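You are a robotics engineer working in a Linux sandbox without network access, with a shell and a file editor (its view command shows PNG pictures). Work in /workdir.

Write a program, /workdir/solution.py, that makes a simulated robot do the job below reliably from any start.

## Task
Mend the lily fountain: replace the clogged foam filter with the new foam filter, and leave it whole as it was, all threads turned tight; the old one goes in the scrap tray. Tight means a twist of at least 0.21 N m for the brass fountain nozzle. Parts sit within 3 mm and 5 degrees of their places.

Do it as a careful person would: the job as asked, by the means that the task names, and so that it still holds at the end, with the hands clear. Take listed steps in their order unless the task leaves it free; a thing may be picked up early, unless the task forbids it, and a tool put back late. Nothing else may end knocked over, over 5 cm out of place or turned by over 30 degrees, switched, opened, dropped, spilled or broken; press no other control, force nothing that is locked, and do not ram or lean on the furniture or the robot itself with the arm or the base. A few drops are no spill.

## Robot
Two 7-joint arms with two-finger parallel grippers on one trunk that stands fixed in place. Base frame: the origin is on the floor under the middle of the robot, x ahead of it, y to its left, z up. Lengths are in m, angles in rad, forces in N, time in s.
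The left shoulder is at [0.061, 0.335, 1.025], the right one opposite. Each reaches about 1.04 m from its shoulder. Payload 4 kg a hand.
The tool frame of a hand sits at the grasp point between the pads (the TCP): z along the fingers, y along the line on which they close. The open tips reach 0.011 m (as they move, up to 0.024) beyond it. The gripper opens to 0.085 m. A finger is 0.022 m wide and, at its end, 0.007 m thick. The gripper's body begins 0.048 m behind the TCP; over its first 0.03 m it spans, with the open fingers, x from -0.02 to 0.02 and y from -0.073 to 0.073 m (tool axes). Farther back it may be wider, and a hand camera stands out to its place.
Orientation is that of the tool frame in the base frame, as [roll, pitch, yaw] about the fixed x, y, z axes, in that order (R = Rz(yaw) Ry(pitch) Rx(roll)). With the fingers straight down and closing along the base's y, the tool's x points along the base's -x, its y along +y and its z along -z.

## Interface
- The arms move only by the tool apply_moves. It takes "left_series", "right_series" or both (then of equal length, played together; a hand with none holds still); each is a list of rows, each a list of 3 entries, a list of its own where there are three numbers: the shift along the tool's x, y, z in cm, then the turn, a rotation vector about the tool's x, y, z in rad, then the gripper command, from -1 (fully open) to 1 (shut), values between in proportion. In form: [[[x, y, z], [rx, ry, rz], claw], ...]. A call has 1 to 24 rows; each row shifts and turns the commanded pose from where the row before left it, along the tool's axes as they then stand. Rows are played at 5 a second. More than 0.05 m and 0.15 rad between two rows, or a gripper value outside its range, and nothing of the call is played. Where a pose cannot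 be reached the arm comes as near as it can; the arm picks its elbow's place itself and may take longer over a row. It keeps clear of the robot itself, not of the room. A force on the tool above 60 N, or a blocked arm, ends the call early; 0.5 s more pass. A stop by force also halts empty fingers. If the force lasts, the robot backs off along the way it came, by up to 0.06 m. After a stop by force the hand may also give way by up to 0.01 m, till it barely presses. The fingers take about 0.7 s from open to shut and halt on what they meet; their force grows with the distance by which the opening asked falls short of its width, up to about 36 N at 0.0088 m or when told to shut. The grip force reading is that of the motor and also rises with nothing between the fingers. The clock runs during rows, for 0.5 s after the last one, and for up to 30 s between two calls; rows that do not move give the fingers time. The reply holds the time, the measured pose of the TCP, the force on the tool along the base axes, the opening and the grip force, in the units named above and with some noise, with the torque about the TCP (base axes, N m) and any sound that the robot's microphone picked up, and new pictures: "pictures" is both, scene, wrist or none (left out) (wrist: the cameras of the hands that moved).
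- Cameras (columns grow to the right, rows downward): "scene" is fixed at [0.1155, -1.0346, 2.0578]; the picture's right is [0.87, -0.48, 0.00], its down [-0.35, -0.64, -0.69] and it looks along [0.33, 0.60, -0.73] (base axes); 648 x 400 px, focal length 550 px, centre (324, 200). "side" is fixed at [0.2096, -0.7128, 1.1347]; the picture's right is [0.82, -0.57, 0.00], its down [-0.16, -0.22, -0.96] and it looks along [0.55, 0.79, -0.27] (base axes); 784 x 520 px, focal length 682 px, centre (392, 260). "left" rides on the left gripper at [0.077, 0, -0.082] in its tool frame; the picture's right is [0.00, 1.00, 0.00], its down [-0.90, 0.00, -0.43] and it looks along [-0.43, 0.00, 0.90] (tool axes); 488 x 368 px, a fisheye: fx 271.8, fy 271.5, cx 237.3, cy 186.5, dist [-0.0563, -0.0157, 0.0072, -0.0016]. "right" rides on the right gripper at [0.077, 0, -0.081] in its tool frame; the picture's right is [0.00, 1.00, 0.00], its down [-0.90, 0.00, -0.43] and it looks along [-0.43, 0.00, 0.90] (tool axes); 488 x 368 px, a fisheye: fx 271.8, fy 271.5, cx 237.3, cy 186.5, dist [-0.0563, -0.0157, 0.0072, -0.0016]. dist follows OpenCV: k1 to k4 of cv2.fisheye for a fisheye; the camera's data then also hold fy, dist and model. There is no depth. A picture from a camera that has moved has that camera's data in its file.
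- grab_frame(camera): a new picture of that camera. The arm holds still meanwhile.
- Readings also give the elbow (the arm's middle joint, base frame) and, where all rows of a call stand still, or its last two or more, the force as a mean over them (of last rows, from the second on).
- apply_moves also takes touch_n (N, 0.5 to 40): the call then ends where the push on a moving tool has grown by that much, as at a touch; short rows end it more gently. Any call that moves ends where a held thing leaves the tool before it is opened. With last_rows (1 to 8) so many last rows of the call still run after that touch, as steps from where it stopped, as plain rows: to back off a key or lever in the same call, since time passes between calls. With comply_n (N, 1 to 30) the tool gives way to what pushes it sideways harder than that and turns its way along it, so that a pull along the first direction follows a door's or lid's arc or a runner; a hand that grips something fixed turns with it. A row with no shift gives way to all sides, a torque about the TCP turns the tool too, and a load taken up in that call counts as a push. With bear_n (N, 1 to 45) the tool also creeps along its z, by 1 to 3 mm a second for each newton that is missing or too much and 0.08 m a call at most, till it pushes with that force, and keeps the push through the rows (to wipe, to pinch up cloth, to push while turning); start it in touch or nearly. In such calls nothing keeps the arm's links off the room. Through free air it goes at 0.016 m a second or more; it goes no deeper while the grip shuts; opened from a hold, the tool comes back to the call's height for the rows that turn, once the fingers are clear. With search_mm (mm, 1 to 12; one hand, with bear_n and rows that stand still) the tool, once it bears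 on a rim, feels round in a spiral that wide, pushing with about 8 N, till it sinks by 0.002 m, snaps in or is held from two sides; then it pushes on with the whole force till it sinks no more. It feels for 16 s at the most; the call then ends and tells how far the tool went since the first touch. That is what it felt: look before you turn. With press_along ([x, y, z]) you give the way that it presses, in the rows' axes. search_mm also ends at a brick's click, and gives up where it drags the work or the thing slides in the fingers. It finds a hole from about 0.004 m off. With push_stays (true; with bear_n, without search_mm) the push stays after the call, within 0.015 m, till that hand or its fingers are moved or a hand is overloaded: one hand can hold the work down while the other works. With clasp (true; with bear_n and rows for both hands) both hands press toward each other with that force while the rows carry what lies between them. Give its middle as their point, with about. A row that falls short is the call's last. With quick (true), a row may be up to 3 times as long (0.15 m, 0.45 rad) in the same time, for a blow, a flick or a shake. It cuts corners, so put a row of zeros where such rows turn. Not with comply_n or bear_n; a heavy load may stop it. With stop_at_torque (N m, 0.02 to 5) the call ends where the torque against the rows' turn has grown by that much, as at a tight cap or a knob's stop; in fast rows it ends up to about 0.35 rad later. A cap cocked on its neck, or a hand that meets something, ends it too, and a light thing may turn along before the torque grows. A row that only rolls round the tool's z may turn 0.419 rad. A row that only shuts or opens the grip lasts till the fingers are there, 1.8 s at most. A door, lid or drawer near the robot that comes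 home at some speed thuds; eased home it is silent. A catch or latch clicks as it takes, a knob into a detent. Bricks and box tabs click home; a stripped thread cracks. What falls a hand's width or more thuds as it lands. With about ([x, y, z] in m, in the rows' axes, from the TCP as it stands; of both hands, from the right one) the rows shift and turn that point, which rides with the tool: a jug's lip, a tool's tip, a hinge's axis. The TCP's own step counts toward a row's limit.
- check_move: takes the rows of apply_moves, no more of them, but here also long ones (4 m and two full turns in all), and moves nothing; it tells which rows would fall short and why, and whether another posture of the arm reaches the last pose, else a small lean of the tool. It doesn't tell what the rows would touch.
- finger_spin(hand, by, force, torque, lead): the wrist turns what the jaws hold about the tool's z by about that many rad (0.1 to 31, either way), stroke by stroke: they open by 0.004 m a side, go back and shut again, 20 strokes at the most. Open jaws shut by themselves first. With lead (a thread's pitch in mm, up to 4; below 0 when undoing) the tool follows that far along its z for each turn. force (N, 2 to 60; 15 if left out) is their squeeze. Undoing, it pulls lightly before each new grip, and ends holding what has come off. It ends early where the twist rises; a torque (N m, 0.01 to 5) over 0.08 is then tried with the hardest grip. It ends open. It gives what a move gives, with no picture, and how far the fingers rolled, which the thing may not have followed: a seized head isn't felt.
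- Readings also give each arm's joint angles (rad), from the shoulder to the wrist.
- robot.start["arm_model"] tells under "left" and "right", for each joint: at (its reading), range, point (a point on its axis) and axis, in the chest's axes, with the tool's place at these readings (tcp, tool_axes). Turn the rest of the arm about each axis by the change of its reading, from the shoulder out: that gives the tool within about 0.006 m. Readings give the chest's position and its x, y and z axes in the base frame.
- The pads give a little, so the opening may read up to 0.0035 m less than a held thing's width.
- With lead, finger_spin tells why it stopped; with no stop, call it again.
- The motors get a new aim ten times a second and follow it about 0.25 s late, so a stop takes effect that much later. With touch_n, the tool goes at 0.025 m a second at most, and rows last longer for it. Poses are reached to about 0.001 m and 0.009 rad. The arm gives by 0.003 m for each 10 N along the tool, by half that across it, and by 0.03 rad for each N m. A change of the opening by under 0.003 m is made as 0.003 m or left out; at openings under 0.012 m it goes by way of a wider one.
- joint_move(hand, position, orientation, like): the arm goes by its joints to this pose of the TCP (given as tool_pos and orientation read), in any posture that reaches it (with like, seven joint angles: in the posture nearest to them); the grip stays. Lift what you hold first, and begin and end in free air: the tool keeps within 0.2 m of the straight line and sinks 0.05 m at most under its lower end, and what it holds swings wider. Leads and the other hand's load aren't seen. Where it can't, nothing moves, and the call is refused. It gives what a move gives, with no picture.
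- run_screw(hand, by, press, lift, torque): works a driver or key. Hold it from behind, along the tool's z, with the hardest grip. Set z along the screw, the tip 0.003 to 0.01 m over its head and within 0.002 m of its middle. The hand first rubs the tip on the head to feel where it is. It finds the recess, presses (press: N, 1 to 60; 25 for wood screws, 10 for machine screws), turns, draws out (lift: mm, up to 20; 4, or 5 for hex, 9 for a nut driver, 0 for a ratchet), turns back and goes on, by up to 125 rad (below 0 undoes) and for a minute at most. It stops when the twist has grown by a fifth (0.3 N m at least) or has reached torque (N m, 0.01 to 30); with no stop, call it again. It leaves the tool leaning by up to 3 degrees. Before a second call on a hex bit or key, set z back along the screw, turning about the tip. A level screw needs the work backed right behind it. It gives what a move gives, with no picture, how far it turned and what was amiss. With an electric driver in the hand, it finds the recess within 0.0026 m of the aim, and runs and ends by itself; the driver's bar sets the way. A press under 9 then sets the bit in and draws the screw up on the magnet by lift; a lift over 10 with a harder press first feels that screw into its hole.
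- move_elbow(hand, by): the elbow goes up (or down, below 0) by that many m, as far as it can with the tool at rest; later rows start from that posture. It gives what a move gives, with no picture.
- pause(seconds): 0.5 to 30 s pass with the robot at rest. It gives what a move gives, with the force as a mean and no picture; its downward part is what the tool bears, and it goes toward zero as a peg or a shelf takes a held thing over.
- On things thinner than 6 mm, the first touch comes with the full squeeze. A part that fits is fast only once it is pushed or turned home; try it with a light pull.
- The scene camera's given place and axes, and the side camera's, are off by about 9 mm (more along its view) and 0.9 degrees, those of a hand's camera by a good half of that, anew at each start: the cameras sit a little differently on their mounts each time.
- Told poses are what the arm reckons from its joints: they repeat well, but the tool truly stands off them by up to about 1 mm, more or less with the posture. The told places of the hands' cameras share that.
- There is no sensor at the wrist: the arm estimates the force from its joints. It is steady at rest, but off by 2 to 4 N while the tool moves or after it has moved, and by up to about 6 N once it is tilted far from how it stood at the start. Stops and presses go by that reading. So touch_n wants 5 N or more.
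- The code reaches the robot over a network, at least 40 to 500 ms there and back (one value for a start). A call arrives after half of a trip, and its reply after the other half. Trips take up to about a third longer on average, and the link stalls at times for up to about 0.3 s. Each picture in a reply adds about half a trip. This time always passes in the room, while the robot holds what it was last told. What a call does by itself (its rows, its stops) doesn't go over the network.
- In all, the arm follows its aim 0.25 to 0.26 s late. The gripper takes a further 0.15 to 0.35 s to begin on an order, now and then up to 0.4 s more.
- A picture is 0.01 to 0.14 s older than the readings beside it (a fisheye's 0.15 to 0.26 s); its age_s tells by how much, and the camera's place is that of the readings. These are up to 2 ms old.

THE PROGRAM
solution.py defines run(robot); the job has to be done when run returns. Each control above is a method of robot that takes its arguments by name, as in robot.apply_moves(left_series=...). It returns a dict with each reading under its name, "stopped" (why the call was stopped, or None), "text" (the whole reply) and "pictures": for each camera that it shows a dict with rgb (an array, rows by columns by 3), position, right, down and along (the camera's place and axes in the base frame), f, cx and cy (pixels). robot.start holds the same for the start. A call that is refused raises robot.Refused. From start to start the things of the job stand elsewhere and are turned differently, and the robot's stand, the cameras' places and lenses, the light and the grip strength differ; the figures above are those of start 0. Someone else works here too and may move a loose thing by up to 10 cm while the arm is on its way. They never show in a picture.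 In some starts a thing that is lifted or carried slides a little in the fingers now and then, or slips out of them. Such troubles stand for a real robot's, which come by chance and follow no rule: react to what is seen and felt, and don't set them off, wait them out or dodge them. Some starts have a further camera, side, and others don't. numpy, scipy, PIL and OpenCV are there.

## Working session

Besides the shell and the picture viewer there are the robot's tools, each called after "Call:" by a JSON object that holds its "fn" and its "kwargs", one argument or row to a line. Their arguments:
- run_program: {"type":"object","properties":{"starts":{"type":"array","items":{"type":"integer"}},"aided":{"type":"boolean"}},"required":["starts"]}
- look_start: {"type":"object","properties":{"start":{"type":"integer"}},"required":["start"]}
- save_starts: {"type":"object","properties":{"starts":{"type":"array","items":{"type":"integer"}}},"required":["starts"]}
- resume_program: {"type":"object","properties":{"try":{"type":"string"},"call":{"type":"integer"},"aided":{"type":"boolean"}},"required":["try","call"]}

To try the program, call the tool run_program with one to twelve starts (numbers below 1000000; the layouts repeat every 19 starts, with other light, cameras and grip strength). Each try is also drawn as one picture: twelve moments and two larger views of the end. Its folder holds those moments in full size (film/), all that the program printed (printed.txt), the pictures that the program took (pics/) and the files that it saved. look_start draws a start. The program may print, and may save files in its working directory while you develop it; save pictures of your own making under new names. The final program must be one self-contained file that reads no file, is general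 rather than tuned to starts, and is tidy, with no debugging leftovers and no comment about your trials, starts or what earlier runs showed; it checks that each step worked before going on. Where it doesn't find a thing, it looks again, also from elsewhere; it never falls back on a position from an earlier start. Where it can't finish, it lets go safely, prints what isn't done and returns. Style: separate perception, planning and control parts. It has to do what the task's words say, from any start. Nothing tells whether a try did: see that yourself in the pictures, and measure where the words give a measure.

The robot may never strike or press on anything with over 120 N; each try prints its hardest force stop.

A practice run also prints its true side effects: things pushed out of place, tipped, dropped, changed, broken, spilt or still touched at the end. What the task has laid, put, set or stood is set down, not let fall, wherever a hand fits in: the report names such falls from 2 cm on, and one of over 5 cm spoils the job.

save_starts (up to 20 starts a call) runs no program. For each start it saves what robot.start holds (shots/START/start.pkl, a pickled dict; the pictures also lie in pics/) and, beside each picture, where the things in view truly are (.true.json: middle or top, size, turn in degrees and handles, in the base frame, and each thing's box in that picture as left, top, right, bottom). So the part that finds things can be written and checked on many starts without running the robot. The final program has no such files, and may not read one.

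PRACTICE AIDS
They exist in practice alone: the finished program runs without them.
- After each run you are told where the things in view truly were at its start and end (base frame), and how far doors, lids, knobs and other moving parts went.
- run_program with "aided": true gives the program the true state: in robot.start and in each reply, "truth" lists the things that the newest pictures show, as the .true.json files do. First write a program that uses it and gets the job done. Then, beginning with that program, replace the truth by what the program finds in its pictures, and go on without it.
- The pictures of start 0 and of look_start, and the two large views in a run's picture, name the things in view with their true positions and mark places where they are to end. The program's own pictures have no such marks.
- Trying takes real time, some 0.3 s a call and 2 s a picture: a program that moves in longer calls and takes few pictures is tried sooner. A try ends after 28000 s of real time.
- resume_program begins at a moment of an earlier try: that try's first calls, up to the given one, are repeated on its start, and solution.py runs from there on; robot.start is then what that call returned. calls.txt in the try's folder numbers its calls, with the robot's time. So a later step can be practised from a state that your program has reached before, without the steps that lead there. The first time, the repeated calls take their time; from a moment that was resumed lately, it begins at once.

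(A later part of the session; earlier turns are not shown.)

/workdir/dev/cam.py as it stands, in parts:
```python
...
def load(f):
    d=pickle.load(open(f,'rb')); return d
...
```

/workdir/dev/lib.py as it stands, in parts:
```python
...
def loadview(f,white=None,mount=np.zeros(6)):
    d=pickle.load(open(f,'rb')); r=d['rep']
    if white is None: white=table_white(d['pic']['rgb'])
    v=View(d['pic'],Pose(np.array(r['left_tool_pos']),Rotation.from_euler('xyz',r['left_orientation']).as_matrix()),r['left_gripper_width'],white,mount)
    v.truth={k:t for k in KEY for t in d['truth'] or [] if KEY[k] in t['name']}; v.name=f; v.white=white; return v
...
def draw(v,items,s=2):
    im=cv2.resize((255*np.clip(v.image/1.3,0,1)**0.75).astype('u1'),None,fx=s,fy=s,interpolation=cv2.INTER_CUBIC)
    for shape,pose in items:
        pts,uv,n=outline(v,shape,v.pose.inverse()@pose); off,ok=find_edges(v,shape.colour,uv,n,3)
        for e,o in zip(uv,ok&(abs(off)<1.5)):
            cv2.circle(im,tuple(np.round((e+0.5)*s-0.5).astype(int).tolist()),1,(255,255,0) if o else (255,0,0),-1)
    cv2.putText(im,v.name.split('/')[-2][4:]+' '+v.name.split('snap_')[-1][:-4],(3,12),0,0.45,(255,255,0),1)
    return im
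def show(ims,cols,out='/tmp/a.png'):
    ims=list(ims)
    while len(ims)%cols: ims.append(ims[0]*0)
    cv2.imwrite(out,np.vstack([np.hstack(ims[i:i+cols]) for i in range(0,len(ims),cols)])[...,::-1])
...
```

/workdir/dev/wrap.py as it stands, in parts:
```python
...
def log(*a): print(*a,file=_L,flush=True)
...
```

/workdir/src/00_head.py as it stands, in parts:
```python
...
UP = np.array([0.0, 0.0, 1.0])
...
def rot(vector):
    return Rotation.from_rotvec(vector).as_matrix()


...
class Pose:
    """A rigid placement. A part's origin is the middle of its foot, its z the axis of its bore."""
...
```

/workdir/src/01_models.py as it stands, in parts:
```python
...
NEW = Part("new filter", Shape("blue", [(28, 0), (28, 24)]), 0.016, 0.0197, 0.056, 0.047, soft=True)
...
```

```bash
        arm.claw = 1.0
        arm.grip(NOZZLE.opening)
        return reached

    def leave_nozzle(self):
        arm = self.arm
        arm.grip(NOZZLE.opening)
        arm.roll(arm.hand.azimuth - self.azimuth)
        arm.follow([gripping(SMALL, Pose(self.site.foot + SMALL.seat * UP), self.azimuth).moved(HOVER)], step=0.012)

    # The parts that slide on the pipe

    def note_home(self, part):
        """Remembers where a part just gripped is seen to sit, as the aim for putting it back."""
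        site = self.site
        pose = self.check_load().tool @ self.held
        if norm(pose.p - site.foot - part.seat * UP) < 0.003 and pose.lean < 0.06:
            site.homes[part] = pose.moved(-site.foot)

    def seat_error(self, part, view):
        """How far the top part is seen above its seat, or None if it isn't seen there."""
        seat = Pose(self.site.foot + part.seat * UP, rot(bearing(self.site.homes[part].R[:, 0]) * UP))
        pose, support = fit([view], part.shape, seat, (0, 0.001, 0.01), 0, rot(self.azimuth * UP), (24, 12, 6, 3))
        return pose.p[2] - seat.p[2] if support > 0.25 else None

    def slide_off(self, part):
        site, arm = self.site, self.arm
        rise = self.seat_error(part, self.reach_over_pipe(part))
        if rise is None:
            site.stack.pop()
            site.loose[part] = None
            return
        pose = Pose(site.foot + (part.seat + rise * (rise > 0.003)) * UP, rot(bearing(site.homes[part].R[:, 0]) * UP))
        hand = gripping(part, pose, self.azimuth)
        arm.follow([hand.moved(0.04 * UP)])
        arm.lower(hand.p[2], 8, 0.005)
        arm.settle(hand)
        self.close_on(part, pose)
        site.stack.pop()
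        if not part.soft:
            self.note_home(part)
        arm.shift((site.table + PIPE_TOP + 0.01 - pose.p[2]) * UP)
        self.check_load()

    def over_pipe(self):
        """The hand that holds its part just over the pipe's tip, turned as the part was before."""
        home = self.site.home(self.part)
        aim = home.moved((PIPE_TOP + 0.005 - self.part.seat) * UP)
        tilt = upright_tilt(self.held)
        if abs(tilt - self.part.tilt) < 0.05:
            tilt = self.part.tilt
        hand = Hand(np.zeros(3), self.azimuth, tilt)
        if self.part.shape.lobed:
            turn = wrap(bearing(home.R[:, 0]) - bearing((hand.pose @ self.held).R[:, 0]), math.pi / 4)
            hand = replace(hand, azimuth=hand.azimuth + turn)
        return hand.moved(aim.p - (hand.pose @ self.held).p)

    def slide_on(self):
        """Threads the held part onto the pipe and lowers it as far as it goes."""
        site, arm, part = self.site, self.arm, self.part
        for _ in range(5):
            self.travel(self.over_pipe())
            if self.fountain_stayed(self.look_past_load(self.check_load())):
                break
        else:
            raise Failure("the fountain doesn't stay in its place")
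        hand = self.over_pipe()
        arm.settle(hand)
        seated = hand.p[2] - (PIPE_TOP + 0.005 - part.seat)
        if part.soft:
            self.push_filter_home(seated)
        else:
            slack = 0.0065 if part is NOZZLE else 0.003
            for force in (6, 8, 8, 8):
                arm.lower(seated - 0.003, force, 0.005)
                if arm.pose.p[2] < seated + slack:
                    break
                arm.feel_for_hole()
            if arm.pose.p[2] > seated + slack:
                arm.shift((hand.p[2] - arm.pose.p[2]) * UP)
                raise Failure(f"the {part.name} doesn't go onto the pipe")
        self.let_go(part.opening)
        site.stack.append(part)

    def push_filter_home(self, height):
        """The core widens the squeezed foam, which can feel like a slip; the picture afterwards tells."""
        for force in (6, 10, 14):
            try:
                self.arm.lower(height - 0.002, force, 0.005)
            except Lost:
                if self.arm.pose.p[2] > height + CORE_TOP:
                    raise
            if self.arm.pose.p[2] < height + 0.001:
                break

    def put_on(self):
        part = self.part
        self.slide_on()
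        if part is NOZZLE:
            self.screw_tight()
            return
        self.arm.shift(HOVER)
        rise = self.seat_error(part, self.reach_over_pipe(part))
        if rise is None or abs(rise) > 0.0025:
            raise Failure(f"the {part.name} doesn't sit right")

    # The old filter

    def scrap(self):
        site = self.site
        self.locate_tray()
        self.check_load()
        tilt, relief = upright_tilt(self.held), site.relief(0.0)
        hands = (placing(OLD, self.held, site.tray.p + TRAY_FLOOR * UP, a, tilt) for a in swings(site.tray.p))
        hand = next((hand for hand in hands if reachable(hand) and gap(relief, hand, hand_points(OLD.squeeze)) > 0), None)
        if hand is None:
            raise Failure("the hand doesn't get into the scrap tray")
        self.set_down(hand)
        self.locate_tray()

    # Choosing what to do next

    def take_off_top(self):
        self.unseated = False
        part = self.site.stack[-1]
        self.unscrew() if part is NOZZLE else self.slide_off(part)

    def wanted(self):
        """The part that has to be moved next, once those that have to come off are off. None when all is done."""
        stack = self.site.stack
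        if not self.site.in_tray(OLD):
            return OLD
        return MENDED[len(stack)] if len(stack) < len(MENDED) else None

    def step(self):
        """Does the next thing that is due. Returns False when nothing is."""
        site = self.site
        astray = [part for part in site.loose if not site.stands(part) and not site.in_tray(part)]
        in_order = tuple(site.stack) == MENDED[:len(site.stack)] and not self.unseated
        if self.part is OLD:
            self.scrap()
        elif self.part:
            self.put_on() if in_order and not astray and self.part is self.wanted() else self.park()
        elif astray:
            part = astray[0]
            if not (self.search(part) if site.loose[part] is None else self.rescue(part)):
                if not site.stack:
                    raise Failure(f"the {part.name} can't be " + ("found" if site.loose[part] is None else "reached"))
                self.take_off_top()    # it may lie under a dish
        elif not in_order:
            self.take_off_top()
        elif self.wanted():
            part = self.wanted()
            hand = working_grip(site, part)
            if hand is not None:
                self.pick_up(part, hand)
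            elif not self.rescue(part):
                raise Failure(f"the {part.name} can't be reached")
        else:
            return False
        return True

    def mend(self):
        self.arm.move_other_aside()
        self.survey()
        self.unseated, failures = False, 0
        for _ in range(90):
            try:
                if not self.step():
                    return
            except Lost:
                part = self.part or self.site.stack.pop()
                print(f"The {part.name} has slipped out of the fingers.")
                self.part = self.held = None
                self.site.loose[part] = None
                self.arm.grip(part.opening)
            except Failure as failure:
                print(f"Trying again: {failure}.")
                failures += 1
                self.unseated = bool(self.site.stack) and not self.part
                if failures > 5:
                    raise
        raise Failure("the job takes too many steps")

    def withdraw(self):
        """Sets down whatever is still held and takes the hand out of the way."""
        if self.part:
            self.park()
        if self.site:
            self.travel(READY)


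def run(robot):
    mender = Mender(robot)
    try:
        mender.mend()
        print("The fountain is mended and the clogged filter is in the scrap tray.")
    except (Failure, robot.Refused) as failure:
        print(f"Not done: {failure}.")
    try:
        mender.withdraw()
    except (Failure, Lost, robot.Refused) as failure:
        print(f"The hand couldn't withdraw: {failure}.")
E
python3 - <<'E'
s=open('/workdir/src/03_planning.py').read()
s=s.replace('''def swings(point''','''def straightened(way):
    """The way without the poses that lie close to the straight line between their neighbours."""
    first, last = way[0], way[-1]
    if len(way) < 3:
        return way
    line = last.p - first.p
    offsets = [norm(hand.p - first.p - line * np.clip((hand.p - first.p) @ line / (line @ line + 1e-12), 0, 1)) for hand in way]
    if max(offsets) < 0.002 and abs(last.azimuth - first.azimuth) + abs(last.tilt - first.tilt) < 0.25:
        return [first, last]
    k = int(np.argmax(offsets)) if max(offsets) >= 0.002 else len(way) // 2
    return straightened(way[:k + 1])[:-1] + straightened(way[k:])


def swings(point''')
open('/workdir/src/03_planning.py','w').write(s)
E
cat > dev/wrap.py <<'E'


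# ======================= DEV ONLY =======================
import pickle as _pk, sys as _sys, traceback as _tb, time as _time
np.set_printoptions(precision=1,suppress=True,linewidth=200)
_L=None; _T={}; _N=[0,0]; _M=[None]
_KEY={SMALL:'small lily',LARGE:'large lily',COVER:'pump cover',OLD:'clogged',NEW:'new foam',NOZZLE:'nozzle'}
def log(*a): print(*a,file=_L,flush=True)
def _tr(part):
    t=next((t for k,t in _T.items() if _KEY[part] in k),None); return t
def _err(part,pose):
    t=_tr(part)
    if t is None or pose is None: return ''
    return f"err {(pose.on_axis(part.shape.height/2)-t['centre'])*1000} lean {math.degrees(pose.lean):.0f}/{t['tilt']}"
class _Robot:
    def __init__(s,r): s.r=r; s.start=r.start; s.Refused=r.Refused
    def __getattr__(s,name):
        def call(**kw):
            _N[1]+=1; rep=getattr(s.r,name)(**kw); fr=[f.name for f in _tb.extract_stack()[-7:-1] if f.name not in('play','<genexpr>','call','w','note')]
            for t in rep.get('truth') or []: _T[t['name']]=t
            if name=='grab_frame':
                _N[0]+=1; m=_M[0]
                _pk.dump(dict(pic=rep['pictures']['left'],rep={k:v for k,v in m.arm.reading.items() if k not in('pictures','text','truth')},truth=rep.get('truth'),mount=m.mount,white=m.white),open(f'snap_{_N[0]:03d}_{fr[-2]}_left.pkl','wb')); log(f'   snap {_N[0]} {fr[-2]}')
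            elif name!='pause':
                o={k:(len(v) if 'series' in k else v) for k,v in kw.items() if k not in('press_along','hand','like','position','orientation')}; h=[l for l in rep['text'].split('\n') if 'heard' in l]
                log(f"#{_N[1]} {rep['time_s']:.0f}s {'>'.join(fr[-2:])}",*o.values(),rep['left_tool_pos'],'F',rep['left_contact_force'],'w',rep['left_gripper_width'],rep['left_grip_force'],'q',np.array(rep['left_joint angles']),(rep['stopped'] or '')[:150].replace('(left hand)',''),*h)
            return rep
        return call
def _hook(cls,name,after):
    f=getattr(cls,name)
    def w(self,*a,**k):
        try: r=f(self,*a,**k)
        except Exception as e: log(f'  !{name} {e!r}'); raise
        s=after(self,r,*a)
        if s is not None: log(f'  ={name}',s)
        return r
    setattr(cls,name,w)
def _fe(m): 
    t=_T.get('fountain basin'); return '' if t is None else (m-np.array(t['centre'])+0.0855*UP)*1000
_hook(Worker,'calibrate',lambda s,r,*a:f'mount {s.mount*1000} foot {r[0]*1000} {_fe(r[0])} sup {r[2]:.2f}')
_hook(Worker,'check_load',lambda s,r:f'{s.part.name} held {s.held.p*1000} tilt {upright_tilt(s.held):.2f} {_err(s.part,r.tool@s.held)}')
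_hook(Worker,'still_there',lambda s,r,p,v:f'{p.name} {r} {_err(p,s.site.loose[p])}')
_hook(Worker,'record',lambda s,r,p,q:f'{p.name} {q.p*1000} {_err(p,q)}')
_hook(Worker,'inspect',lambda s,r,p,q:f'{p.name} {r is not None} guess {_err(p,q)} final {_err(p,r)}')
_hook(Worker,'fountain_stayed',lambda s,r,v:f'{r} {_fe(s.site.foot)}')
_hook(Worker,'locate_tray',lambda s,r:f"{s.site.tray.p*1000} {(s.site.tray.p-_T['scrap']['top'])*1000 if 'scrap' in _T else ''}")
_hook(Mender,'nozzle_rise',lambda s,r:f"{r if r is None else round(r*1000,1)} {(_tr(NOZZLE) or {}).get('centre')} {(_tr(NOZZLE) or {}).get('yaw')}")
_hook(Mender,'seat_error',lambda s,r,p,v:f"{p.name} {r if r is None else round(r*1000,1)} {(_tr(p) or {}).get('centre')}")
_hook(Mender,'holds_twist',lambda s,r:r)
def _state(s,r):
    _pk.dump(dict(site=s.site,mount=s.mount,white=s.white,part=s.part and s.part.name,held=s.held,claw=s.arm.claw) and None,open('/dev/null','wb'))
    return f"STEP call {_N[1]} hold {s.part and s.part.name} stack {[p.name[:5] for p in s.site.stack]} loose { {p.name[:5]:None if q is None else (q.p*1000).round().tolist() for p,q in s.site.loose.items()} }"
_hook(Mender,'step',_state)
for _n in ('fit','find_part'):
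    def _mk(f,_n=_n):
        def w(*a,**k):
            r=f(*a,**k); c=_tb.extract_stack()[-2].name
            if c[0]!='<' and c not in('find_part','find_basin','fit_lobes'): log(f'     {_n} in {c}: sup {r[1]:.2f}', '' if _n=='find_part' else f'd {(r[0].p-a[2].p)*1000}')
            return r
        return w
    globals()[_n]=_mk(globals()[_n])
_init=Mender.__init__
def _i(s,r): _init(s,r); _M[0]=s
Mender.__init__=_i
_run=run
def run(robot):
    global _L
    _L=open('log.txt','w'); t=_time.time()
    for x in robot.start.get('truth') or []: _T[x['name']]=x
    try: _run(_Robot(robot))
    except Exception: _tb.print_exc(file=_L); _L.flush(); print(_tb.format_exc()[-600:])
    log('real',_time.time()-t)
E
cat > mk.sh <<'E'
#!/bin/bash
# mk.sh [extra dev files...]: builds solution.py from src (plus dev-only additions)
cd /workdir; cat src/0*.py "$@" > solution.py; python3 -c "import ast;ast.parse(open('solution.py').read())" && wc -l solution.py; python3 -m pyflakes solution.py 2>/dev/null | head
E
chmod +x mk.sh; ./mk.sh dev/wrap.py; python3 -c "exec(open('solution.py').read()); print([reachable(h) for h in OVERVIEWS+[READY]], len(hand_points(0.05)))"
```

```text
1578 solution.py
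[np.True_, np.True_, np.True_, np.True_] 2662
```

Call:
{"fn": "run_program", "kwargs": {
  "starts": [1,3],
  "aided": true
}}

```text
start 1: the program ran to its end; ended at 712 s after 463 calls; force stops 0; side effects: none; picture: runs/012_start1/film.png
truly, at the start (base frame, m): fountain basin middle [0.634, 0.161, 0.826], turned -126.0 degrees; new foam filter middle [0.676, 0.371, 0.752], turned 122.0 degrees; pump cover middle [0.634, 0.161, 0.785], turned -126.0 degrees; large lily dish middle [0.634, 0.161, 0.836], turned -126.0 degrees; small lily dish middle [0.634, 0.161, 0.879], turned -126.0 degrees; brass fountain nozzle middle [0.634, 0.161, 0.916], turned -126.0 degrees; scrap top [0.611, -0.083, 0.744], turned -106.0 degrees; scrap tray middle [0.611, -0.083, 0.751], turned -106.0 degrees
truly, at the end (base frame, m): fountain basin middle [0.634, 0.161, 0.826], turned -126.0 degrees; new foam filter middle [0.635, 0.161, 0.768], turned -66.0 degrees; pump cover middle [0.633, 0.16, 0.785], turned -127.0 degrees; large lily dish middle [0.634, 0.16, 0.836], turned -126.0 degrees; small lily dish middle [0.634, 0.16, 0.879], turned -126.0 degrees; brass fountain nozzle middle [0.634, 0.161, 0.916], turned 40.0 degrees; clogged foam filter middle [0.611, -0.085, 0.756], turned -146.0 degrees; scrap top [0.611, -0.083, 0.744], turned -106.0 degrees; scrap tray middle [0.611, -0.083, 0.751], turned -106.0 degrees
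Trying again: the new filter doesn't sit right.
The new filter has slipped out of the fingers.
The new filter has slipped out of the fingers.
The fountain is mended and the clogged filter is in the scrap tray.

start 3: the program ran to its end; ended at 296 s after 202 calls; force stops 0; side effects: none; picture: runs/012_start3/film.png
truly, at the start (base frame, m): fountain basin middle [0.712, 0.135, 0.826], turned -60.0 degrees; new foam filter middle [0.707, 0.409, 0.752], turned -63.0 degrees; pump cover middle [0.712, 0.135, 0.785], turned -60.0 degrees; large lily dish middle [0.712, 0.135, 0.836], turned -60.0 degrees; small lily dish middle [0.712, 0.135, 0.879], turned -60.0 degrees; brass fountain nozzle middle [0.712, 0.135, 0.916], turned -60.0 degrees; scrap top [0.794, -0.12, 0.744], turned -127.0 degrees
truly, at the end (base frame, m): fountain basin middle [0.712, 0.135, 0.826], turned -60.0 degrees; new foam filter middle [0.707, 0.409, 0.752], turned -63.0 degrees; pump cover middle [0.819, 0.259, 0.769], turned -51.0 degrees; large lily dish middle [0.62, -0.18, 0.762], turned -86.0 degrees; small lily dish middle [0.678, -0.04, 0.76], turned -75.0 degrees; brass fountain nozzle middle [0.581, 0.22, 0.757], turned 44.0 degrees; clogged foam filter middle [0.58, 0.02, 0.752], turned -74.0 degrees; scrap top [0.794, -0.12, 0.744], turned -127.0 degrees
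Trying again: the hand doesn't get into the scrap tray.
Trying again: the hand doesn't get into the scrap tray.
Trying again: the hand doesn't get into the scrap tray.
Trying again: the hand doesn't get into the scrap tray.
Trying again: the hand doesn't get into the scrap tray.
Trying again: the hand doesn't get into the scrap tray.
Not done: the hand doesn't get into the scrap tray.
```

```bash
cd /workdir; grep -v '^   snap' runs/012_start1/log.txt | sed 's/ q \[[^]]*\]//' | cut -c1-175 | head -95
```

```text
#1 3s mend>move_other_aside 9 [0.4567, 0.2957, 1.1057] F [-1.3, 0.4, 1.6] w 0.0851 0.0 
#2 5s overview>follow 3 [0.5, 0.3605, 1.0797] F [-2.7, -0.3, 0.5] w 0.0851 0.1 
#5 8s overview>follow 6 [0.4896, 0.1199, 1.0892] F [-0.3, 1.4, 0.1] w 0.0851 0.1 
#8 11s overview>follow 6 [0.4505, -0.121, 1.0789] F [-2.8, 0.7, 0.1] w 0.0851 0.1 
  =calibrate mount [ 4.8  0.3  0.  -2.5 -3.9 -2.1] foot [634.6 160.6 734.3] [ 0.6 -0.4 -6.2] sup 0.70
#11 16s survey>follow 10 [0.5497, 0.1867, 1.0056] F [-0.2, -0.6, 1.0] w 0.0851 0.0 
#14 20s survey>follow 11 [0.5676, 0.1813, 0.9841] F [-1.8, 0.6, 1.7] w 0.0851 0.1 
#17 24s survey>follow 11 [0.6163, 0.1665, 0.9842] F [-1.9, 0.3, 1.3] w 0.0851 0.0 
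  =calibrate mount [ 4.5  2.7 -4.4 -2.1 -2.  -1.8] foot [633.9 161.2 739.7] [-0.1  0.2 -0.8] sup 0.73
     find_part in survey: sup 0.97 
  =record new filter [675.1 371.4 740.2] err [-0.6  0.6  0.2] lean 2/0
#20 30s reach_over_pipe>grip 1 [0.6161, 0.166, 0.9841] F [-1.9, 0.6, 1.4] w 0.0493 0.1 
#21 32s travel>follow 4 [0.6285, 0.1602, 0.9588] F [0.2, 0.0, 2.0] w 0.0493 0.0 
     fit in fountain_stayed: sup 0.35 d [-0.4 -0.3  0. ]
  =fountain_stayed True [-0.1  0.2 -0.8]
#24 35s centre_on_nozzle>follow 6 [0.6341, 0.1616, 0.9254] F [-0.1, 0.4, 0.3] w 0.0493 0.0 
#25 39s wind>roll 10 [0.6342, 0.1604, 0.9254] F [-1.2, 1.3, 1.0] w 0.0493 0.1 
#28 42s wind>roll 4 [0.6351, 0.1614, 0.9262] F [-0.2, 1.2, 1.4] w 0.0493 0.1 
#31 46s wind>roll 7 [0.6348, 0.1621, 0.9261] F [-1.2, -0.1, 0.3] w 0.0493 0.2 
  =calibrate mount [ 4.4  2.4 -4.2 -2.4 -1.4 -1.3] foot [633.8 161.2 739.5] [-0.2  0.2 -1. ] sup 0.74
#34 50s settle>follow 1 [0.6329, 0.1603, 0.9221] F [-1.2, -0.2, 0.6] w 0.0493 0.0 
#35 50s settle>follow 1 [0.6341, 0.1608, 0.9233] F [-2.4, 0.4, 1.0] w 0.0493 0.2 
#36 52s close_on>grip 1 [0.6342, 0.1612, 0.9233] F [-3.0, 1.2, 1.2] w 0.0275 36.1 
     fit in check_load: sup 0.82 d [-0.5 -0.1  0.4]
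  =check_load nozzle held [ 1.  -0.  24.1] tilt 0.01 err [-0.6  0.1  0.2] lean 0/0
#39 58s wind>roll 12 [0.6332, 0.161, 0.9246] F [-4.2, 0.4, 1.0] w 0.0275 35.6 
#40 60s unscrew>shift 4 7 [0.6332, 0.161, 0.9246] F [-2.1, -0.6, -0.6] w 0.0275 35.9 stopped in row 4 : the force on the tool changed by as much as was asked; the commanded po
#41 61s unscrew>shift 1 [0.6332, 0.161, 0.9246] F [-4.2, -1.0, 0.7] w 0.0275 35.9 
#42 62s let_go>grip 1 [0.6345, 0.1614, 0.9246] F [-0.5, 0.2, 0.6] w 0.0376 0.0 
#43 66s wind>roll 11 [0.6339, 0.1617, 0.9241] F [0.1, -0.5, 0.4] w 0.0376 0.0 
#44 68s close_on>grip 1 [0.6342, 0.1617, 0.9251] F [1.7, -2.6, 0.3] w 0.0275 35.2 
#45 72s wind>roll 11 [0.6337, 0.1607, 0.926] F [-4.8, 2.0, 0.4] w 0.0275 35.7 
#46 74s unscrew>shift 4 7 [0.6337, 0.1607, 0.926] F [-1.5, 1.8, 0.4] w 0.0275 36.0 stopped in row 4 : the force on the tool changed by as much as was asked; the commanded pose
#47 75s unscrew>shift 1 [0.6337, 0.1607, 0.926] F [-3.4, 1.2, 0.4] w 0.0275 36.3 
#48 76s let_go>grip 1 [0.6346, 0.1612, 0.9261] F [-0.4, -0.3, -0.2] w 0.0367 0.1 
#49 80s wind>roll 11 [0.6343, 0.1614, 0.9258] F [-1.5, 1.5, -1.2] w 0.0367 0.1 
#50 81s settle>follow 1 [0.6335, 0.1609, 0.9255] F [0.3, 0.9, -0.1] w 0.0367 0.0 
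#51 82s settle>follow 1 [0.6341, 0.1617, 0.9259] F [-0.2, 0.3, -0.3] w 0.0367 0.1 
#52 83s settle>follow 1 [0.6343, 0.1613, 0.9239] F [-1.8, 0.5, 0.5] w 0.0367 0.0 
#53 84s settle>follow 1 [0.6332, 0.1609, 0.9251] F [-0.9, 0.5, 1.5] w 0.0367 0.1 
#54 84s settle>follow 1 [0.6338, 0.161, 0.9251] F [-0.8, 0.1, 0.9] w 0.0367 0.1 
#55 86s close_on>grip 1 [0.6342, 0.1614, 0.9252] F [1.0, -0.1, 1.2] w 0.0275 35.7 
#56 90s wind>roll 11 [0.6334, 0.1608, 0.9265] F [-1.1, -0.1, 0.3] w 0.0275 35.4 
#57 92s unscrew>shift 4 7 [0.6334, 0.1608, 0.9265] F [-1.3, -0.6, 0.2] w 0.0275 35.4 stopped in row 4 : the force on the tool changed by as much as was asked; the commanded po
#58 92s unscrew>shift 1 [0.6334, 0.1608, 0.9265] F [-1.0, -0.7, 0.2] w 0.0275 36.0 
#59 94s let_go>grip 1 [0.6334, 0.1607, 0.9266] F [-0.8, -0.8, 0.2] w 0.0367 0.0 
#60 98s wind>roll 11 [0.6341, 0.1615, 0.9271] F [-1.0, -1.8, 0.1] w 0.0367 0.1 
#61 99s settle>follow 1 [0.6339, 0.1613, 0.9257] F [-1.1, -0.5, -0.1] w 0.0367 0.1 
#62 100s close_on>grip 1 [0.6339, 0.1613, 0.9257] F [-1.3, -0.6, 0.2] w 0.0279 35.8 
#63 104s wind>roll 11 [0.6334, 0.1613, 0.9266] F [-1.9, 2.6, -0.2] w 0.0275 35.7 
#64 106s unscrew>shift 4 7 [0.6334, 0.1613, 0.9266] F [-2.1, 2.1, -0.2] w 0.0275 36.2 stopped in row 4 : the force on the tool changed by as much as was asked; the commanded p
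#65 107s unscrew>shift 1 [0.6334, 0.1613, 0.9266] F [-1.9, 2.0, -0.3] w 0.0275 35.6 
#66 108s let_go>grip 1 [0.6334, 0.1613, 0.9267] F [-1.7, 1.9, -0.2] w 0.0367 0.1 
#67 112s wind>roll 11 [0.6335, 0.1609, 0.9263] F [-0.9, -0.5, -1.4] w 0.0367 0.0 
#68 113s settle>follow 1 [0.6335, 0.161, 0.9268] F [-0.8, -0.4, -1.1] w 0.0367 0.1 
#69 114s close_on>grip 1 [0.6335, 0.161, 0.927] F [-0.6, -0.3, -0.9] w 0.0279 35.8 
#70 119s wind>roll 11 [0.6334, 0.1612, 0.9283] F [-1.7, 0.2, -0.1] w 0.0279 35.5 
#71 120s unscrew>shift 4 7 [0.6333, 0.161, 0.9338] F [-0.3, 0.5, -0.6] w 0.0279 35.9 
#72 121s unscrew>shift 2 [0.6339, 0.1613, 0.9405] F [-0.5, 0.2, -0.4] w 0.0279 35.5 
  =step STEP call 72 hold nozzle stack ['clogg', 'pump ', 'large', 'small'] loose {'new f': [675.0, 371.0, 740.0]}
#73 125s travel>follow 13 [0.7397, 0.2801, 0.7792] F [-1.5, 0.2, -0.3] w 0.0279 35.9 
     fit in check_load: sup 0.63 d [ 0.5  0.1 -0.1]
  =check_load nozzle held [-0.1  0.5 24.8] tilt 0.01 err [ 0.1  0.7 -0.5] lean 0/1
#76 127s set_down>follow 1 [0.7392, 0.2801, 0.7747] F [-0.4, 0.9, 0.7] w 0.0279 35.8 
#77 129s lower>shift 5 5 [0.7394, 0.2802, 0.7648] F [-1.1, 1.1, 1.0] w 0.0279 35.6 stopped in row 5 : the force on the tool changed by as much as was asked; the commanded pose
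#78 130s let_go>grip 1 [0.7395, 0.2802, 0.7648] F [0.3, -0.3, 0.4] w 0.0493 0.0 
#79 131s set_down>shift 3 [0.7391, 0.281, 0.8243] F [-1.7, -0.2, 0.1] w 0.0488 0.0 
     fit in set_down: sup 0.90 d [ 0.2  0.2 -0. ]
  =record nozzle [740.1 280.1 739.9] err [ 0.1  1.1 -0.1] lean 0/0
  =step STEP call 81 hold None stack ['clogg', 'pump ', 'large', 'small'] loose {'new f': [675.0, 371.0, 740.0], 'nozzl': [740.0, 280.0, 740.0]}
#82 133s reach_over_pipe>grip 1 [0.7395, 0.2801, 0.8246] F [-1.1, -1.2, 0.1] w 0.0493 0.1 
#83 136s unwind>shift 9 [0.7384, 0.2802, 0.9857] F [-1.9, 1.6, -0.7] w 0.0488 0.1 
#84 148s travel>unwind [0.4596, 0.1196, 1.0901] F [-0.9, -0.3, 0.6] w 0.0493 0.1 
#85 150s travel>follow 9 [0.6297, 0.1599, 0.9587] F [-1.9, 0.8, 2.2] w 0.0493 0.1 
     fit in fountain_stayed: sup 0.35 d [-0.5  0.1  0. ]
  =fountain_stayed True [-0.2  0.2 -1. ]
     fit in seat_error: sup 0.84 d [ 0.  -0.1  0.1]
  =seat_error small dish 0.1 [0.634, 0.161, 0.879]
#88 153s slide_off>follow 1 [0.6296, 0.1608, 0.9387] F [-1.4, -0.3, 1.5] w 0.0493 0.1 
#89 156s lower>shift 9 8 [0.6294, 0.1611, 0.8984] F [0.0, -1.2, 3.0] w 0.0488 0.1 
#90 157s settle>follow 1 [0.6288, 0.16, 0.8982] F [-0.1, -0.4, 3.7] w 0.0493 0.1 
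#91 158s close_on>grip 1 [0.6288, 0.16, 0.8985] F [-0.3, -0.2, 4.2] w 0.0275 36.3 
     fit in check_load: sup 0.68 d [ 0.5 -0.2  0.3]
  =check_load small dish held [22.9 -0.3 32.8] tilt 0.75 err [ 0.4  0.6 -0.2] lean 0/0
#94 161s slide_off>shift 4 [0.6289, 0.1604, 0.96] F [-1.5, 0.3, 0.9] w 0.0275 36.2 
     fit in check_load: sup 0.85 d [ 0.8  0.1 -0.1]
  =check_load small dish held [22.5 -0.3 33.4] tilt 0.73 err [ 0.8  0.8 -0. ] lean 1/0
  =step STEP call 96 hold small dish stack ['clogg', 'pump ', 'large'] loose {'new f': [675.0, 371.0, 740.0], 'nozzl': [740.0, 280.0, 740.0]}
#97 166s travel>follow 15 [0.7548, 0.0201, 0.794] F [1.2, 1.1, 1.6] w 0.0275 36.0 
     fit in check_load: sup 0.86 d [-0.   0.4  0.1]
  =check_load small dish held [22.4  0.1 33.4] tilt 0.73 err [ 0.7  0.4 -0.2] lean 0/1
#100 169s set_down>follow 1 [0.7543, 0.0203, 0.7896] F [-1.4, 0.4, 1.8] w 0.0275 35.8 
#101 170s lower>shift 5 5 [0.7547, 0.0196, 0.7794] F [-0.7, 1.3, 5.9] w 0.0275 35.5 
#102 172s let_go>grip 1 [0.7546, 0.0196, 0.7794] F [0.3, 1.4, 1.9] w 0.0504 0.0 
#103 173s set_down>shift 3 [0.7552, 0.0207, 0.8357] F [-0.8, -0.2, 2.7] w 0.0504 0.0 
```

```bash
cd /workdir; grep -n '=step\|!' runs/012_start1/log.txt | cut -c1-110 | grep -v '!check' | head -40
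```

```text
71:  =step STEP call 72 hold nozzle stack ['clogg', 'pump ', 'large', 'small'] loose {'new f': [675.0, 371.0, 
83:  =step STEP call 81 hold None stack ['clogg', 'pump ', 'large', 'small'] loose {'new f': [675.0, 371.0, 74
104:  =step STEP call 96 hold small dish stack ['clogg', 'pump ', 'large'] loose {'new f': [675.0, 371.0, 740.
116:  =step STEP call 105 hold None stack ['clogg', 'pump ', 'large'] loose {'new f': [675.0, 371.0, 740.0], '
134:  =step STEP call 117 hold large dish stack ['clogg', 'pump '] loose {'new f': [675.0, 371.0, 740.0], 'noz
146:  =step STEP call 126 hold None stack ['clogg', 'pump '] loose {'new f': [675.0, 371.0, 740.0], 'nozzl': [
166:  =step STEP call 140 hold pump cover stack ['clogg'] loose {'new f': [675.0, 371.0, 740.0], 'nozzl': [740
178:  =step STEP call 149 hold None stack ['clogg'] loose {'new f': [675.0, 371.0, 740.0], 'nozzl': [740.0, 28
198:  =step STEP call 164 hold clogged filter stack [] loose {'new f': [675.0, 371.0, 740.0], 'nozzl': [740.0,
219:  =step STEP call 181 hold None stack [] loose {'new f': [675.0, 371.0, 740.0], 'nozzl': [740.0, 280.0, 74
235:  =step STEP call 193 hold new filter stack [] loose {'nozzl': [740.0, 280.0, 740.0], 'small': [760.0, 20.
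255:  !step Failure("the new filter doesn't sit right")
262:  =step STEP call 209 hold None stack [] loose {'nozzl': [740.0, 280.0, 740.0], 'small': [760.0, 20.0, 740
277:  =step STEP call 224 hold None stack [] loose {'nozzl': [740.0, 280.0, 740.0], 'small': [760.0, 20.0, 740
304:  =step STEP call 245 hold None stack [] loose {'nozzl': [740.0, 280.0, 740.0], 'small': [760.0, 20.0, 740
320:  =step STEP call 257 hold new filter stack [] loose {'nozzl': [740.0, 280.0, 740.0], 'small': [760.0, 20.
331:  !step Lost()
349:  =step STEP call 283 hold None stack [] loose {'nozzl': [740.0, 280.0, 740.0], 'small': [760.0, 20.0, 740
368:  !step Lost()
386:  =step STEP call 316 hold None stack ['new f'] loose {'nozzl': [740.0, 280.0, 740.0], 'small': [760.0, 20
402:  =step STEP call 328 hold pump cover stack ['new f'] loose {'nozzl': [740.0, 280.0, 740.0], 'small': [760
425:  =step STEP call 344 hold None stack ['new f', 'pump '] loose {'nozzl': [740.0, 280.0, 740.0], 'small': [
441:  =step STEP call 356 hold large dish stack ['new f', 'pump '] loose {'nozzl': [740.0, 280.0, 740.0], 'sma
458:  =step STEP call 366 hold None stack ['new f', 'pump ', 'large'] loose {'nozzl': [740.0, 280.0, 740.0], '
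473:  =step STEP call 377 hold small dish stack ['new f', 'pump ', 'large'] loose {'nozzl': [740.0, 280.0, 740
490:  =step STEP call 387 hold None stack ['new f', 'pump ', 'large', 'small'] loose {'nozzl': [740.0, 280.0, 
506:  =step STEP call 399 hold nozzle stack ['new f', 'pump ', 'large', 'small'] loose {'clogg': [612.0, -85.0
581:  =step STEP call 462 hold None stack ['new f', 'pump ', 'large', 'small', 'nozzl'] loose {'clogg': [612.0
582:  =step STEP call 462 hold None stack ['new f', 'pump ', 'large', 'small', 'nozzl'] loose {'clogg': [612.0
```

```bash
cd /workdir; cat > lg.sh <<'E'
#!/bin/bash
# lg.sh run from to
sed -n "$2,$3p" runs/$1*/log.txt | grep -v 'settle>\|>grip\|fountain_stayed\|  snap' | sed 's/ q \[[^]]*\]//; s/stopped in row//; s/the force on the tool changed.*/TOUCH/; s/; the command.*//; s/ loose {.*//' | cut -c1-${4:-160}
E
chmod +x lg.sh; ./lg.sh 012_start1 236 386; echo ...; ./lg.sh 012_start1 507 584
```

```text
#194 290s travel>follow 14 [0.6195, 0.1583, 0.9462] F [-1.2, -0.1, 1.6] w 0.0484 2.5 
     fit in check_load: sup 1.00 d [ 3.9  0.3 -1.1]
  =check_load new filter held [ 5.  -0.7 35.9] tilt 0.66 err [13.9  2.  -4.8] lean 1/4
#199 296s lower>shift 24 6 [0.6162, 0.1596, 0.9095] F [-0.4, 1.3, 0.9] w 0.048 1.9  10 : TOUCH
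#200 298s lower>shift 24 10 [0.6164, 0.1588, 0.8979] F [-0.8, -0.2, 1.6] w 0.048 2.0  5 : TOUCH
#201 303s lower>shift 23 14 [0.6161, 0.1596, 0.7844] F [-0.9, -0.1, 0.6] w 0.0473 0.1 
#203 306s put_on>shift 4 [0.6159, 0.1596, 0.8439] F [-1.2, 0.4, -1.3] w 0.0704 0.0 
#204 307s travel>follow 5 [0.6286, 0.16, 0.8405] F [-0.4, 0.2, 2.2] w 0.0704 0.0 
     fit in seat_error: sup 0.00 d [0. 0. 0.]
  =seat_error new filter None [0.627, 0.161, 0.896]
  !step Failure("the new filter doesn't sit right")
#207 310s travel>follow 4 [0.6293, 0.1599, 0.8406] F [0.6, 1.6, 2.5] w 0.0704 0.0 
     fit in seat_error: sup 0.00 d [0. 0. 0.]
  =seat_error new filter None [0.627, 0.161, 0.896]
  =step STEP call 209 hold None stack []
#210 315s travel>follow 14 [0.4998, 0.3601, 1.0804] F [-0.6, 0.3, 1.2] w 0.0704 0.2 
#213 319s travel>follow 9 [0.4915, 0.12, 1.0893] F [-0.4, 0.6, 1.8] w 0.0704 0.1 
#216 322s travel>follow 8 [0.4508, -0.1199, 1.0792] F [-1.4, -0.1, 0.4] w 0.0704 0.0 
     find_part in search: sup 0.97 
#219 328s travel>follow 11 [0.6456, 0.1605, 1.0373] F [0.4, 1.4, -0.5] w 0.0704 0.1 
#222 333s travel>follow 14 [0.6334, 0.1773, 1.0377] F [-0.8, 1.1, -0.7] w 0.0704 0.1 
     find_part in inspect: sup 0.99 
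  =inspect new filter True guess err [0.4 0.2 0. ] lean 62/62 final err [ 0.6  0.3 -0. ] lean 61/62
  =record new filter [638.1 162.1 890.2] err [ 0.6  0.3 -0. ] lean 61/62
  =step STEP call 224 hold None stack []
#225 340s travel>follow 22 [0.6139, 0.1601, 0.9787] F [-1.4, -0.1, 0.6] w 0.0704 0.0 
     fit in still_there: sup 1.00 d [-0.2 -0.4  0.1]
  =still_there new filter True err [ 0.4 -0.   0. ] lean 61/62
#228 342s pick_up>follow 1 [0.6141, 0.1601, 0.9596] F [-1.7, 0.9, 0.6] w 0.0704 0.0 
#229 344s lower>shift 11 7 [0.6144, 0.1602, 0.9176] F [-0.7, -0.2, -0.2] w 0.0704 0.1 
     fit in still_there: sup 0.97 d [ 0.4 -0.5  0.3]
  =still_there new filter True err [ 0.7 -0.5  0.2] lean 62/62
#233 348s pick_up>shift 2 [0.6134, 0.1602, 0.9331] F [-2.3, 2.0, -1.5] w 0.048 1.5 
     fit in check_load: sup 0.94 d [ -5.   -0.5 -13.3]
  =check_load new filter held [13.4  0.3 43.4] tilt 0.87 err [ -4.7   0.9 -12.1] lean 57/61
#236 356s travel>follow 24 [0.538, 0.0852, 0.8546] F [-1.0, 0.1, 0.8] w 0.048 1.5 
#237 359s travel>follow 14 [0.4964, 0.0438, 0.792] F [0.0, 1.6, 1.4] w 0.048 2.6 
     fit in check_load: sup 0.99 d [ 2.5 -0.5 -0.6]
  =check_load new filter held [12.3  0.1 45.7] tilt 0.87 err [15.7 -2.2 -3.4] lean 1/4
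#240 361s set_down>follow 1 [0.4931, 0.044, 0.7891] F [-0.1, 0.8, 2.1] w 0.048 2.3 
#241 363s lower>shift 4 5 [0.4931, 0.0434, 0.7769] F [-0.3, 2.0, 4.0] w 0.048 1.6 
#243 365s set_down>shift 3 [0.4919, 0.0437, 0.8366] F [0.0, 2.5, 0.8] w 0.0627 0.0 
     fit in set_down: sup 1.00 d [-14.7   2.2   1.4]
  =record new filter [505.1  42.2 739.3] err [ 1.   0.2 -0.7] lean 0/0
  =step STEP call 245 hold None stack []
#247 369s travel>follow 2 [0.5002, 0.0421, 0.8245] F [-0.7, 0.9, 2.9] w 0.07 0.1 
     fit in still_there: sup 1.00 d [-0.3 -0.2  0. ]
  =still_there new filter True err [ 0.8  0.  -0.5] lean 0/0
#250 371s pick_up>follow 1 [0.4998, 0.0426, 0.8049] F [-1.1, 1.2, 0.6] w 0.07 0.1 
#251 374s lower>shift 11 7 [0.5003, 0.0428, 0.7642] F [-1.9, 2.1, 3.0] w 0.07 0.2 
     fit in still_there: sup 0.98 d [-0.  -0.1  0. ]
  =still_there new filter True err [ 0.8 -0.  -0.5] lean 0/0
#255 377s pick_up>shift 2 [0.4992, 0.0431, 0.7795] F [1.5, 2.1, 1.1] w 0.0475 2.5 
     fit in check_load: sup 0.91 d [10.7 -1.8 -2.7]
  =check_load new filter held [ 7.8 -0.2 31.3] tilt 0.69 err [10.2 -1.3 -2.7] lean 3/0
  =step STEP call 257 hold new filter stack []
#258 382s travel>follow 13 [0.6201, 0.1599, 0.9444] F [-0.7, 0.3, 2.5] w 0.0475 2.4 
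     fit in check_load: sup 0.89 d [ 3.1  0.  -0.8]
  =check_load new filter held [ 5.9 -0.7 33.8] tilt 0.68 err [13.6  1.6 -4.5] lean 0/3
#264 388s lower>shift 24 6 [0.6175, 0.1588, 0.9075] F [1.8, 0.8, 4.1] w 0.0475 2.5  9 : the held thing left the tool
  !step Lost()
#266 392s travel>follow 11 [0.4993, 0.3594, 1.0803] F [-1.2, 1.2, 0.5] w 0.0704 0.1 
#269 396s travel>follow 8 [0.49, 0.1198, 1.0895] F [-0.6, 0.3, -1.0] w 0.0704 0.1 
#272 399s travel>follow 8 [0.4494, -0.1205, 1.079] F [-0.5, 0.8, 0.5] w 0.0704 0.0 
     find_part in search: sup 0.77 
#275 405s travel>follow 13 [0.6475, 0.1573, 0.9278] F [-0.7, 2.2, 0.6] w 0.0704 0.0 
#278 410s travel>follow 14 [0.6367, 0.1737, 0.9278] F [-0.7, 1.0, 1.0] w 0.0704 0.1 
#281 414s travel>follow 14 [0.6172, 0.1699, 0.9276] F [-1.0, -0.2, 0.7] w 0.0704 0.1 
     find_part in inspect: sup 0.85 
  =inspect new filter True guess err [-0.   1.  -0.4] lean 29/28 final err [-0.1  1.1  0. ] lean 28/28
  =record new filter [634.1 161.7 775.4] err [-0.1  1.1  0. ] lean 28/28
  =step STEP call 283 hold None stack []
#284 422s travel>follow 20 [0.6196, 0.1492, 0.8721] F [-1.0, -0.6, 1.6] w 0.0704 0.0 
     fit in still_there: sup 0.82 d [ 0.1 -0.2 -0.3]
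  =still_there new filter True err [-0.1  0.9 -0.3] lean 28/28
#287 424s pick_up>follow 1 [0.6193, 0.1483, 0.851] F [-1.3, 0.6, 1.2] w 0.0704 0.0 
#288 426s lower>shift 10 7 [0.6189, 0.149, 0.8128] F [0.5, -1.4, 2.6] w 0.0704 0.1 
     fit in still_there: sup 0.87 d [-0.  -0.3 -0.2]
  =still_there new filter True err [-0.1  0.7 -0.5] lean 28/28
#292 430s pick_up>shift 2 [0.6188, 0.149, 0.8279] F [-2.2, 0.4, -0.1] w 0.046 0.1 
     fit in check_load: sup 0.92 d [ -0.3  -0.7 -12.1]
  =check_load new filter held [ 8.9 -0.3 55.8] tilt 0.05 err [ 0.1  0.9 -0.3] lean 27/27
#295 435s travel>follow 17 [0.5244, 0.0437, 0.8103] F [-1.0, -0.1, -0.4] w 0.046 0.0 
     fit in check_load: sup 0.00 d [0. 0. 0.]
  !check_load Lost()
  !step Lost()
#299 442s travel>follow 14 [0.5005, 0.3601, 1.0782] F [-2.2, 0.7, 1.9] w 0.07 0.1 
#302 446s travel>follow 9 [0.4895, 0.1207, 1.0904] F [-2.0, 0.2, 0.4] w 0.07 0.1 
#305 450s travel>follow 8 [0.449, -0.1203, 1.0798] F [-1.2, 1.5, 0.0] w 0.07 0.0 
     find_part in search: sup 0.75 
#308 456s travel>follow 13 [0.6482, 0.1583, 0.9295] F [-1.5, 2.5, -0.1] w 0.07 0.0 
#311 460s travel>follow 14 [0.6355, 0.1744, 0.9294] F [-0.2, 0.0, -1.6] w 0.07 0.0 
#314 465s travel>follow 15 [0.6159, 0.1708, 0.9285] F [-0.6, 0.3, -0.5] w 0.07 0.0 
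     find_part in inspect: sup 0.70 
  =inspect new filter True guess err [-0.6  1.4  0.4] lean 72/27 final err [-0.6  0.5 -1.5] lean 4/27
  =record new filter [630.1 157.1 772.5] err [-0.6  0.5 -1.5] lean 4/27
  =step STEP call 316 hold None stack ['new f']
...
#400 592s travel>follow 14 [0.6335, 0.1615, 0.9397] F [-1.1, 1.1, 0.5] w 0.0275 35.5 
     fit in check_load: sup 0.82 d [-0.2 -0.   0.9]
  =check_load nozzle held [ 1.  -0.  23.5] tilt 0.02 err [-0.   0.4  0.7] lean 1/0
#408 599s lower>shift 4 6 [0.6337, 0.1613, 0.9266] F [-1.7, -0.5, 0.8] w 0.0275 35.8  4 : TOUCH
#411 606s wind>roll 13 [0.6332, 0.1606, 0.9263] F [-3.4, 1.4, 1.3] w 0.0376 0.1 
     fit in nozzle_rise: sup 0.65 d [0.  0.  3.4]
  =nozzle_rise 3.4 [0.634, 0.161, 0.92] 51.0
#415 613s wind>roll 12 0.25 [0.6342, 0.1611, 0.9255] F [-0.8, 0.6, -0.1] w 0.0275 35.7 
#417 619s wind>roll 11 [0.6331, 0.1608, 0.926] F [-0.2, 0.9, -0.1] w 0.0372 0.0 
     fit in nozzle_rise: sup 0.58 d [0.  0.  2.8]
  =nozzle_rise 2.8 [0.634, 0.161, 0.919] 145.0
#425 630s wind>roll 11 0.25 [0.6342, 0.1613, 0.9254] F [-4.3, 1.2, -0.9] w 0.0275 35.6 
#427 636s wind>roll 11 [0.6344, 0.1614, 0.9254] F [-0.4, -0.2, 0.8] w 0.0372 0.1 
     fit in nozzle_rise: sup 0.66 d [0.  0.  2.3]
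  =nozzle_rise 2.3 [0.634, 0.161, 0.918] -110.0
#431 640s wind>roll 11 0.25 [0.6333, 0.1607, 0.9249] F [-2.4, 0.0, 0.5] w 0.0275 35.8  3 : the torque grew by the amount asked
#433 643s wind>roll 3 [0.6326, 0.1605, 0.9252] F [-1.9, -1.0, -0.6] w 0.0376 0.0 
#437 649s holds_twist>roll 8 [0.6334, 0.1614, 0.9226] F [-4.1, 0.2, -0.9] w 0.0275 36.2 
#438 656s screw_tight>holds_twist 1.5 20 0.27 1.25 [0.6342, 0.1616, 0.9231] F [-2.7, 1.5, 0.2] w 0.0416 0.1 
  =holds_twist False
#441 663s wind>roll 10 [0.6339, 0.161, 0.9229] F [-1.3, 2.5, -0.7] w 0.0367 0.1 
     fit in nozzle_rise: sup 0.46 d [0.  0.  1.8]
  =nozzle_rise 1.8 [0.634, 0.161, 0.917] 95.0
#446 673s wind>roll 12 0.25 [0.6338, 0.1613, 0.9237] F [-1.9, 0.2, -1.9] w 0.0275 35.7 
#448 678s wind>roll 11 [0.634, 0.1608, 0.9237] F [-1.3, 1.1, -0.8] w 0.0367 0.0 
     fit in nozzle_rise: sup 0.66 d [0.  0.  0.5]
  =nozzle_rise 0.5 [0.634, 0.161, 0.916] -171.0
#452 685s wind>roll 11 0.25 [0.6339, 0.1613, 0.9233] F [0.7, 0.8, 1.0] w 0.0275 36.1  7 : the torque grew by the amount asked
#454 687s wind>roll 1 [0.6339, 0.1612, 0.9235] F [-0.6, 2.4, 2.3] w 0.0376 0.1 
#456 690s holds_twist>roll 8 [0.6338, 0.1615, 0.9234] F [-0.5, 1.0, 1.8] w 0.0279 35.7 
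#457 702s screw_tight>holds_twist 1.5 20 0.27 1.25 [0.6339, 0.1616, 0.9233] F [-3.5, 1.1, 0.3] w 0.0425 0.1 the twist at the wrist rose to the torque asked for
  =holds_twist True
     fit in nozzle_rise: sup 0.68 d [ 0.   0.  -0.4]
  =nozzle_rise -0.4 [0.634, 0.161, 0.916] 40.0
#461 707s leave_nozzle>roll 5 [0.6337, 0.1617, 0.9233] F [-0.4, -0.6, 0.0] w 0.0495 0.0 
#462 709s leave_nozzle>follow 6 [0.6294, 0.1609, 0.9581] F [-0.9, 1.2, 1.2] w 0.0495 0.1 
  =step STEP call 462 hold None stack ['new f', 'pump ', 'large', 'small', 'nozzl']
  =step STEP call 462 hold None stack ['new f', 'pump ', 'large', 'small', 'nozzl']
#463 712s travel>follow 9 [0.4587, 0.1199, 1.0907] F [-1.5, 1.2, 1.1] w 0.0495 0.0 
real 1037.6577291488647
```

```bash
cd /workdir; sed -n 220,242p runs/012_start1/log.txt | grep 'snap\|=\|grip' | cut -c1-140; cat >> dev/lib.py <<'E'
def lv(run,n):
    f=glob.glob(f'/workdir/runs/{run}/snap_{n:03d}*')[0]; d=pickle.load(open(f,'rb')); return loadview(f,d['white'],d['mount'])
def tfull(v,p):
    t=v.truth[p]; return Pose(np.array(t['centre'])-p.shape.height/2*UP,rot(UP*math.radians(t['yaw'])))
E
ls runs/012_start1/snap* | sed -n 36,46p
```

```text
#182 271s pick_up>grip 1 [0.6168, -0.0856, 0.9232] F [-1.3, 0.9, -1.7] w 0.0704 0.0 q [ 0.5  1.1 -0.8  0.6  0.8  1.5  2.5] 
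   snap 36 pick_up
  =still_there new filter True err [ 0.4  0.3 -0.3] lean 0/0
   snap 37 pick_up
  =still_there new filter True err [ 0.1  0.4 -0.3] lean 0/0
#190 285s close_on>grip 1 [0.6718, 0.3689, 0.766] F [-1.1, 1.1, 3.4] w 0.0484 2.8 q [-0.   0.9 -0.2  1.9  2.1  0.7  0.6] 
   snap 38 check_load
  =check_load new filter held [ 7.4 -0.4 32.5] tilt 0.68 err [ 9.6  4.7 -3. ] lean 4/0
  =step STEP call 193 hold new filter stack [] loose {'nozzl': [740.0, 280.0, 740.0], 'small': [760.0, 20.0, 740.0], 'large': [760.0, -140.0
   snap 39 check_load
  =check_load new filter held [ 5.  -0.7 35.9] tilt 0.66 err [13.9  2.  -4.8] lean 1/4
  =fountain_stayed True [-0.2  0.2 -1. ]
runs/012_start1/snap_036_pick_up_left.pkl
runs/012_start1/snap_037_pick_up_left.pkl
runs/012_start1/snap_038_check_load_left.pkl
runs/012_start1/snap_039_check_load_left.pkl
runs/012_start1/snap_040_reach_over_pipe_left.pkl
runs/012_start1/snap_041_reach_over_pipe_left.pkl
runs/012_start1/snap_042_look_past_load_left.pkl
runs/012_start1/snap_043_look_past_load_left.pkl
runs/012_start1/snap_044_look_past_load_left.pkl
runs/012_start1/snap_045_look_past_load_left.pkl
runs/012_start1/snap_046_look_past_load_left.pkl
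```

```bash
cd /workdir; cat > /tmp/x.py <<'E'
exec(open('/workdir/dev/lib.py').read())
ims=[]
for n in (37,38,39):
    v=lv('012_start1',n); ims.append(draw(v,[(NEW.shape,tfull(v,NEW))],2)[150:650,200:760]); print(v.truth[NEW],v.opening)
show(ims,3)
E
python3 /tmp/x.py
```

```text
{'name': 'new foam filter', 'centre': [0.676, 0.371, 0.752], 'size': [0.056, 0.056, 0.024], 'yaw': 122.0, 'tilt': 0, 'foot_top_z': [0.74, 0.764]} 0.0704
{'name': 'new foam filter', 'centre': [0.676, 0.372, 0.766], 'size': [0.056, 0.056, 0.024], 'yaw': 122.0, 'tilt': 0, 'foot_top_z': [0.754, 0.778]} 0.0484
{'name': 'new foam filter', 'centre': [0.624, 0.159, 0.932], 'size': [0.056, 0.056, 0.024], 'yaw': 102.0, 'tilt': 4, 'foot_top_z': [0.918, 0.946]} 0.0484
```

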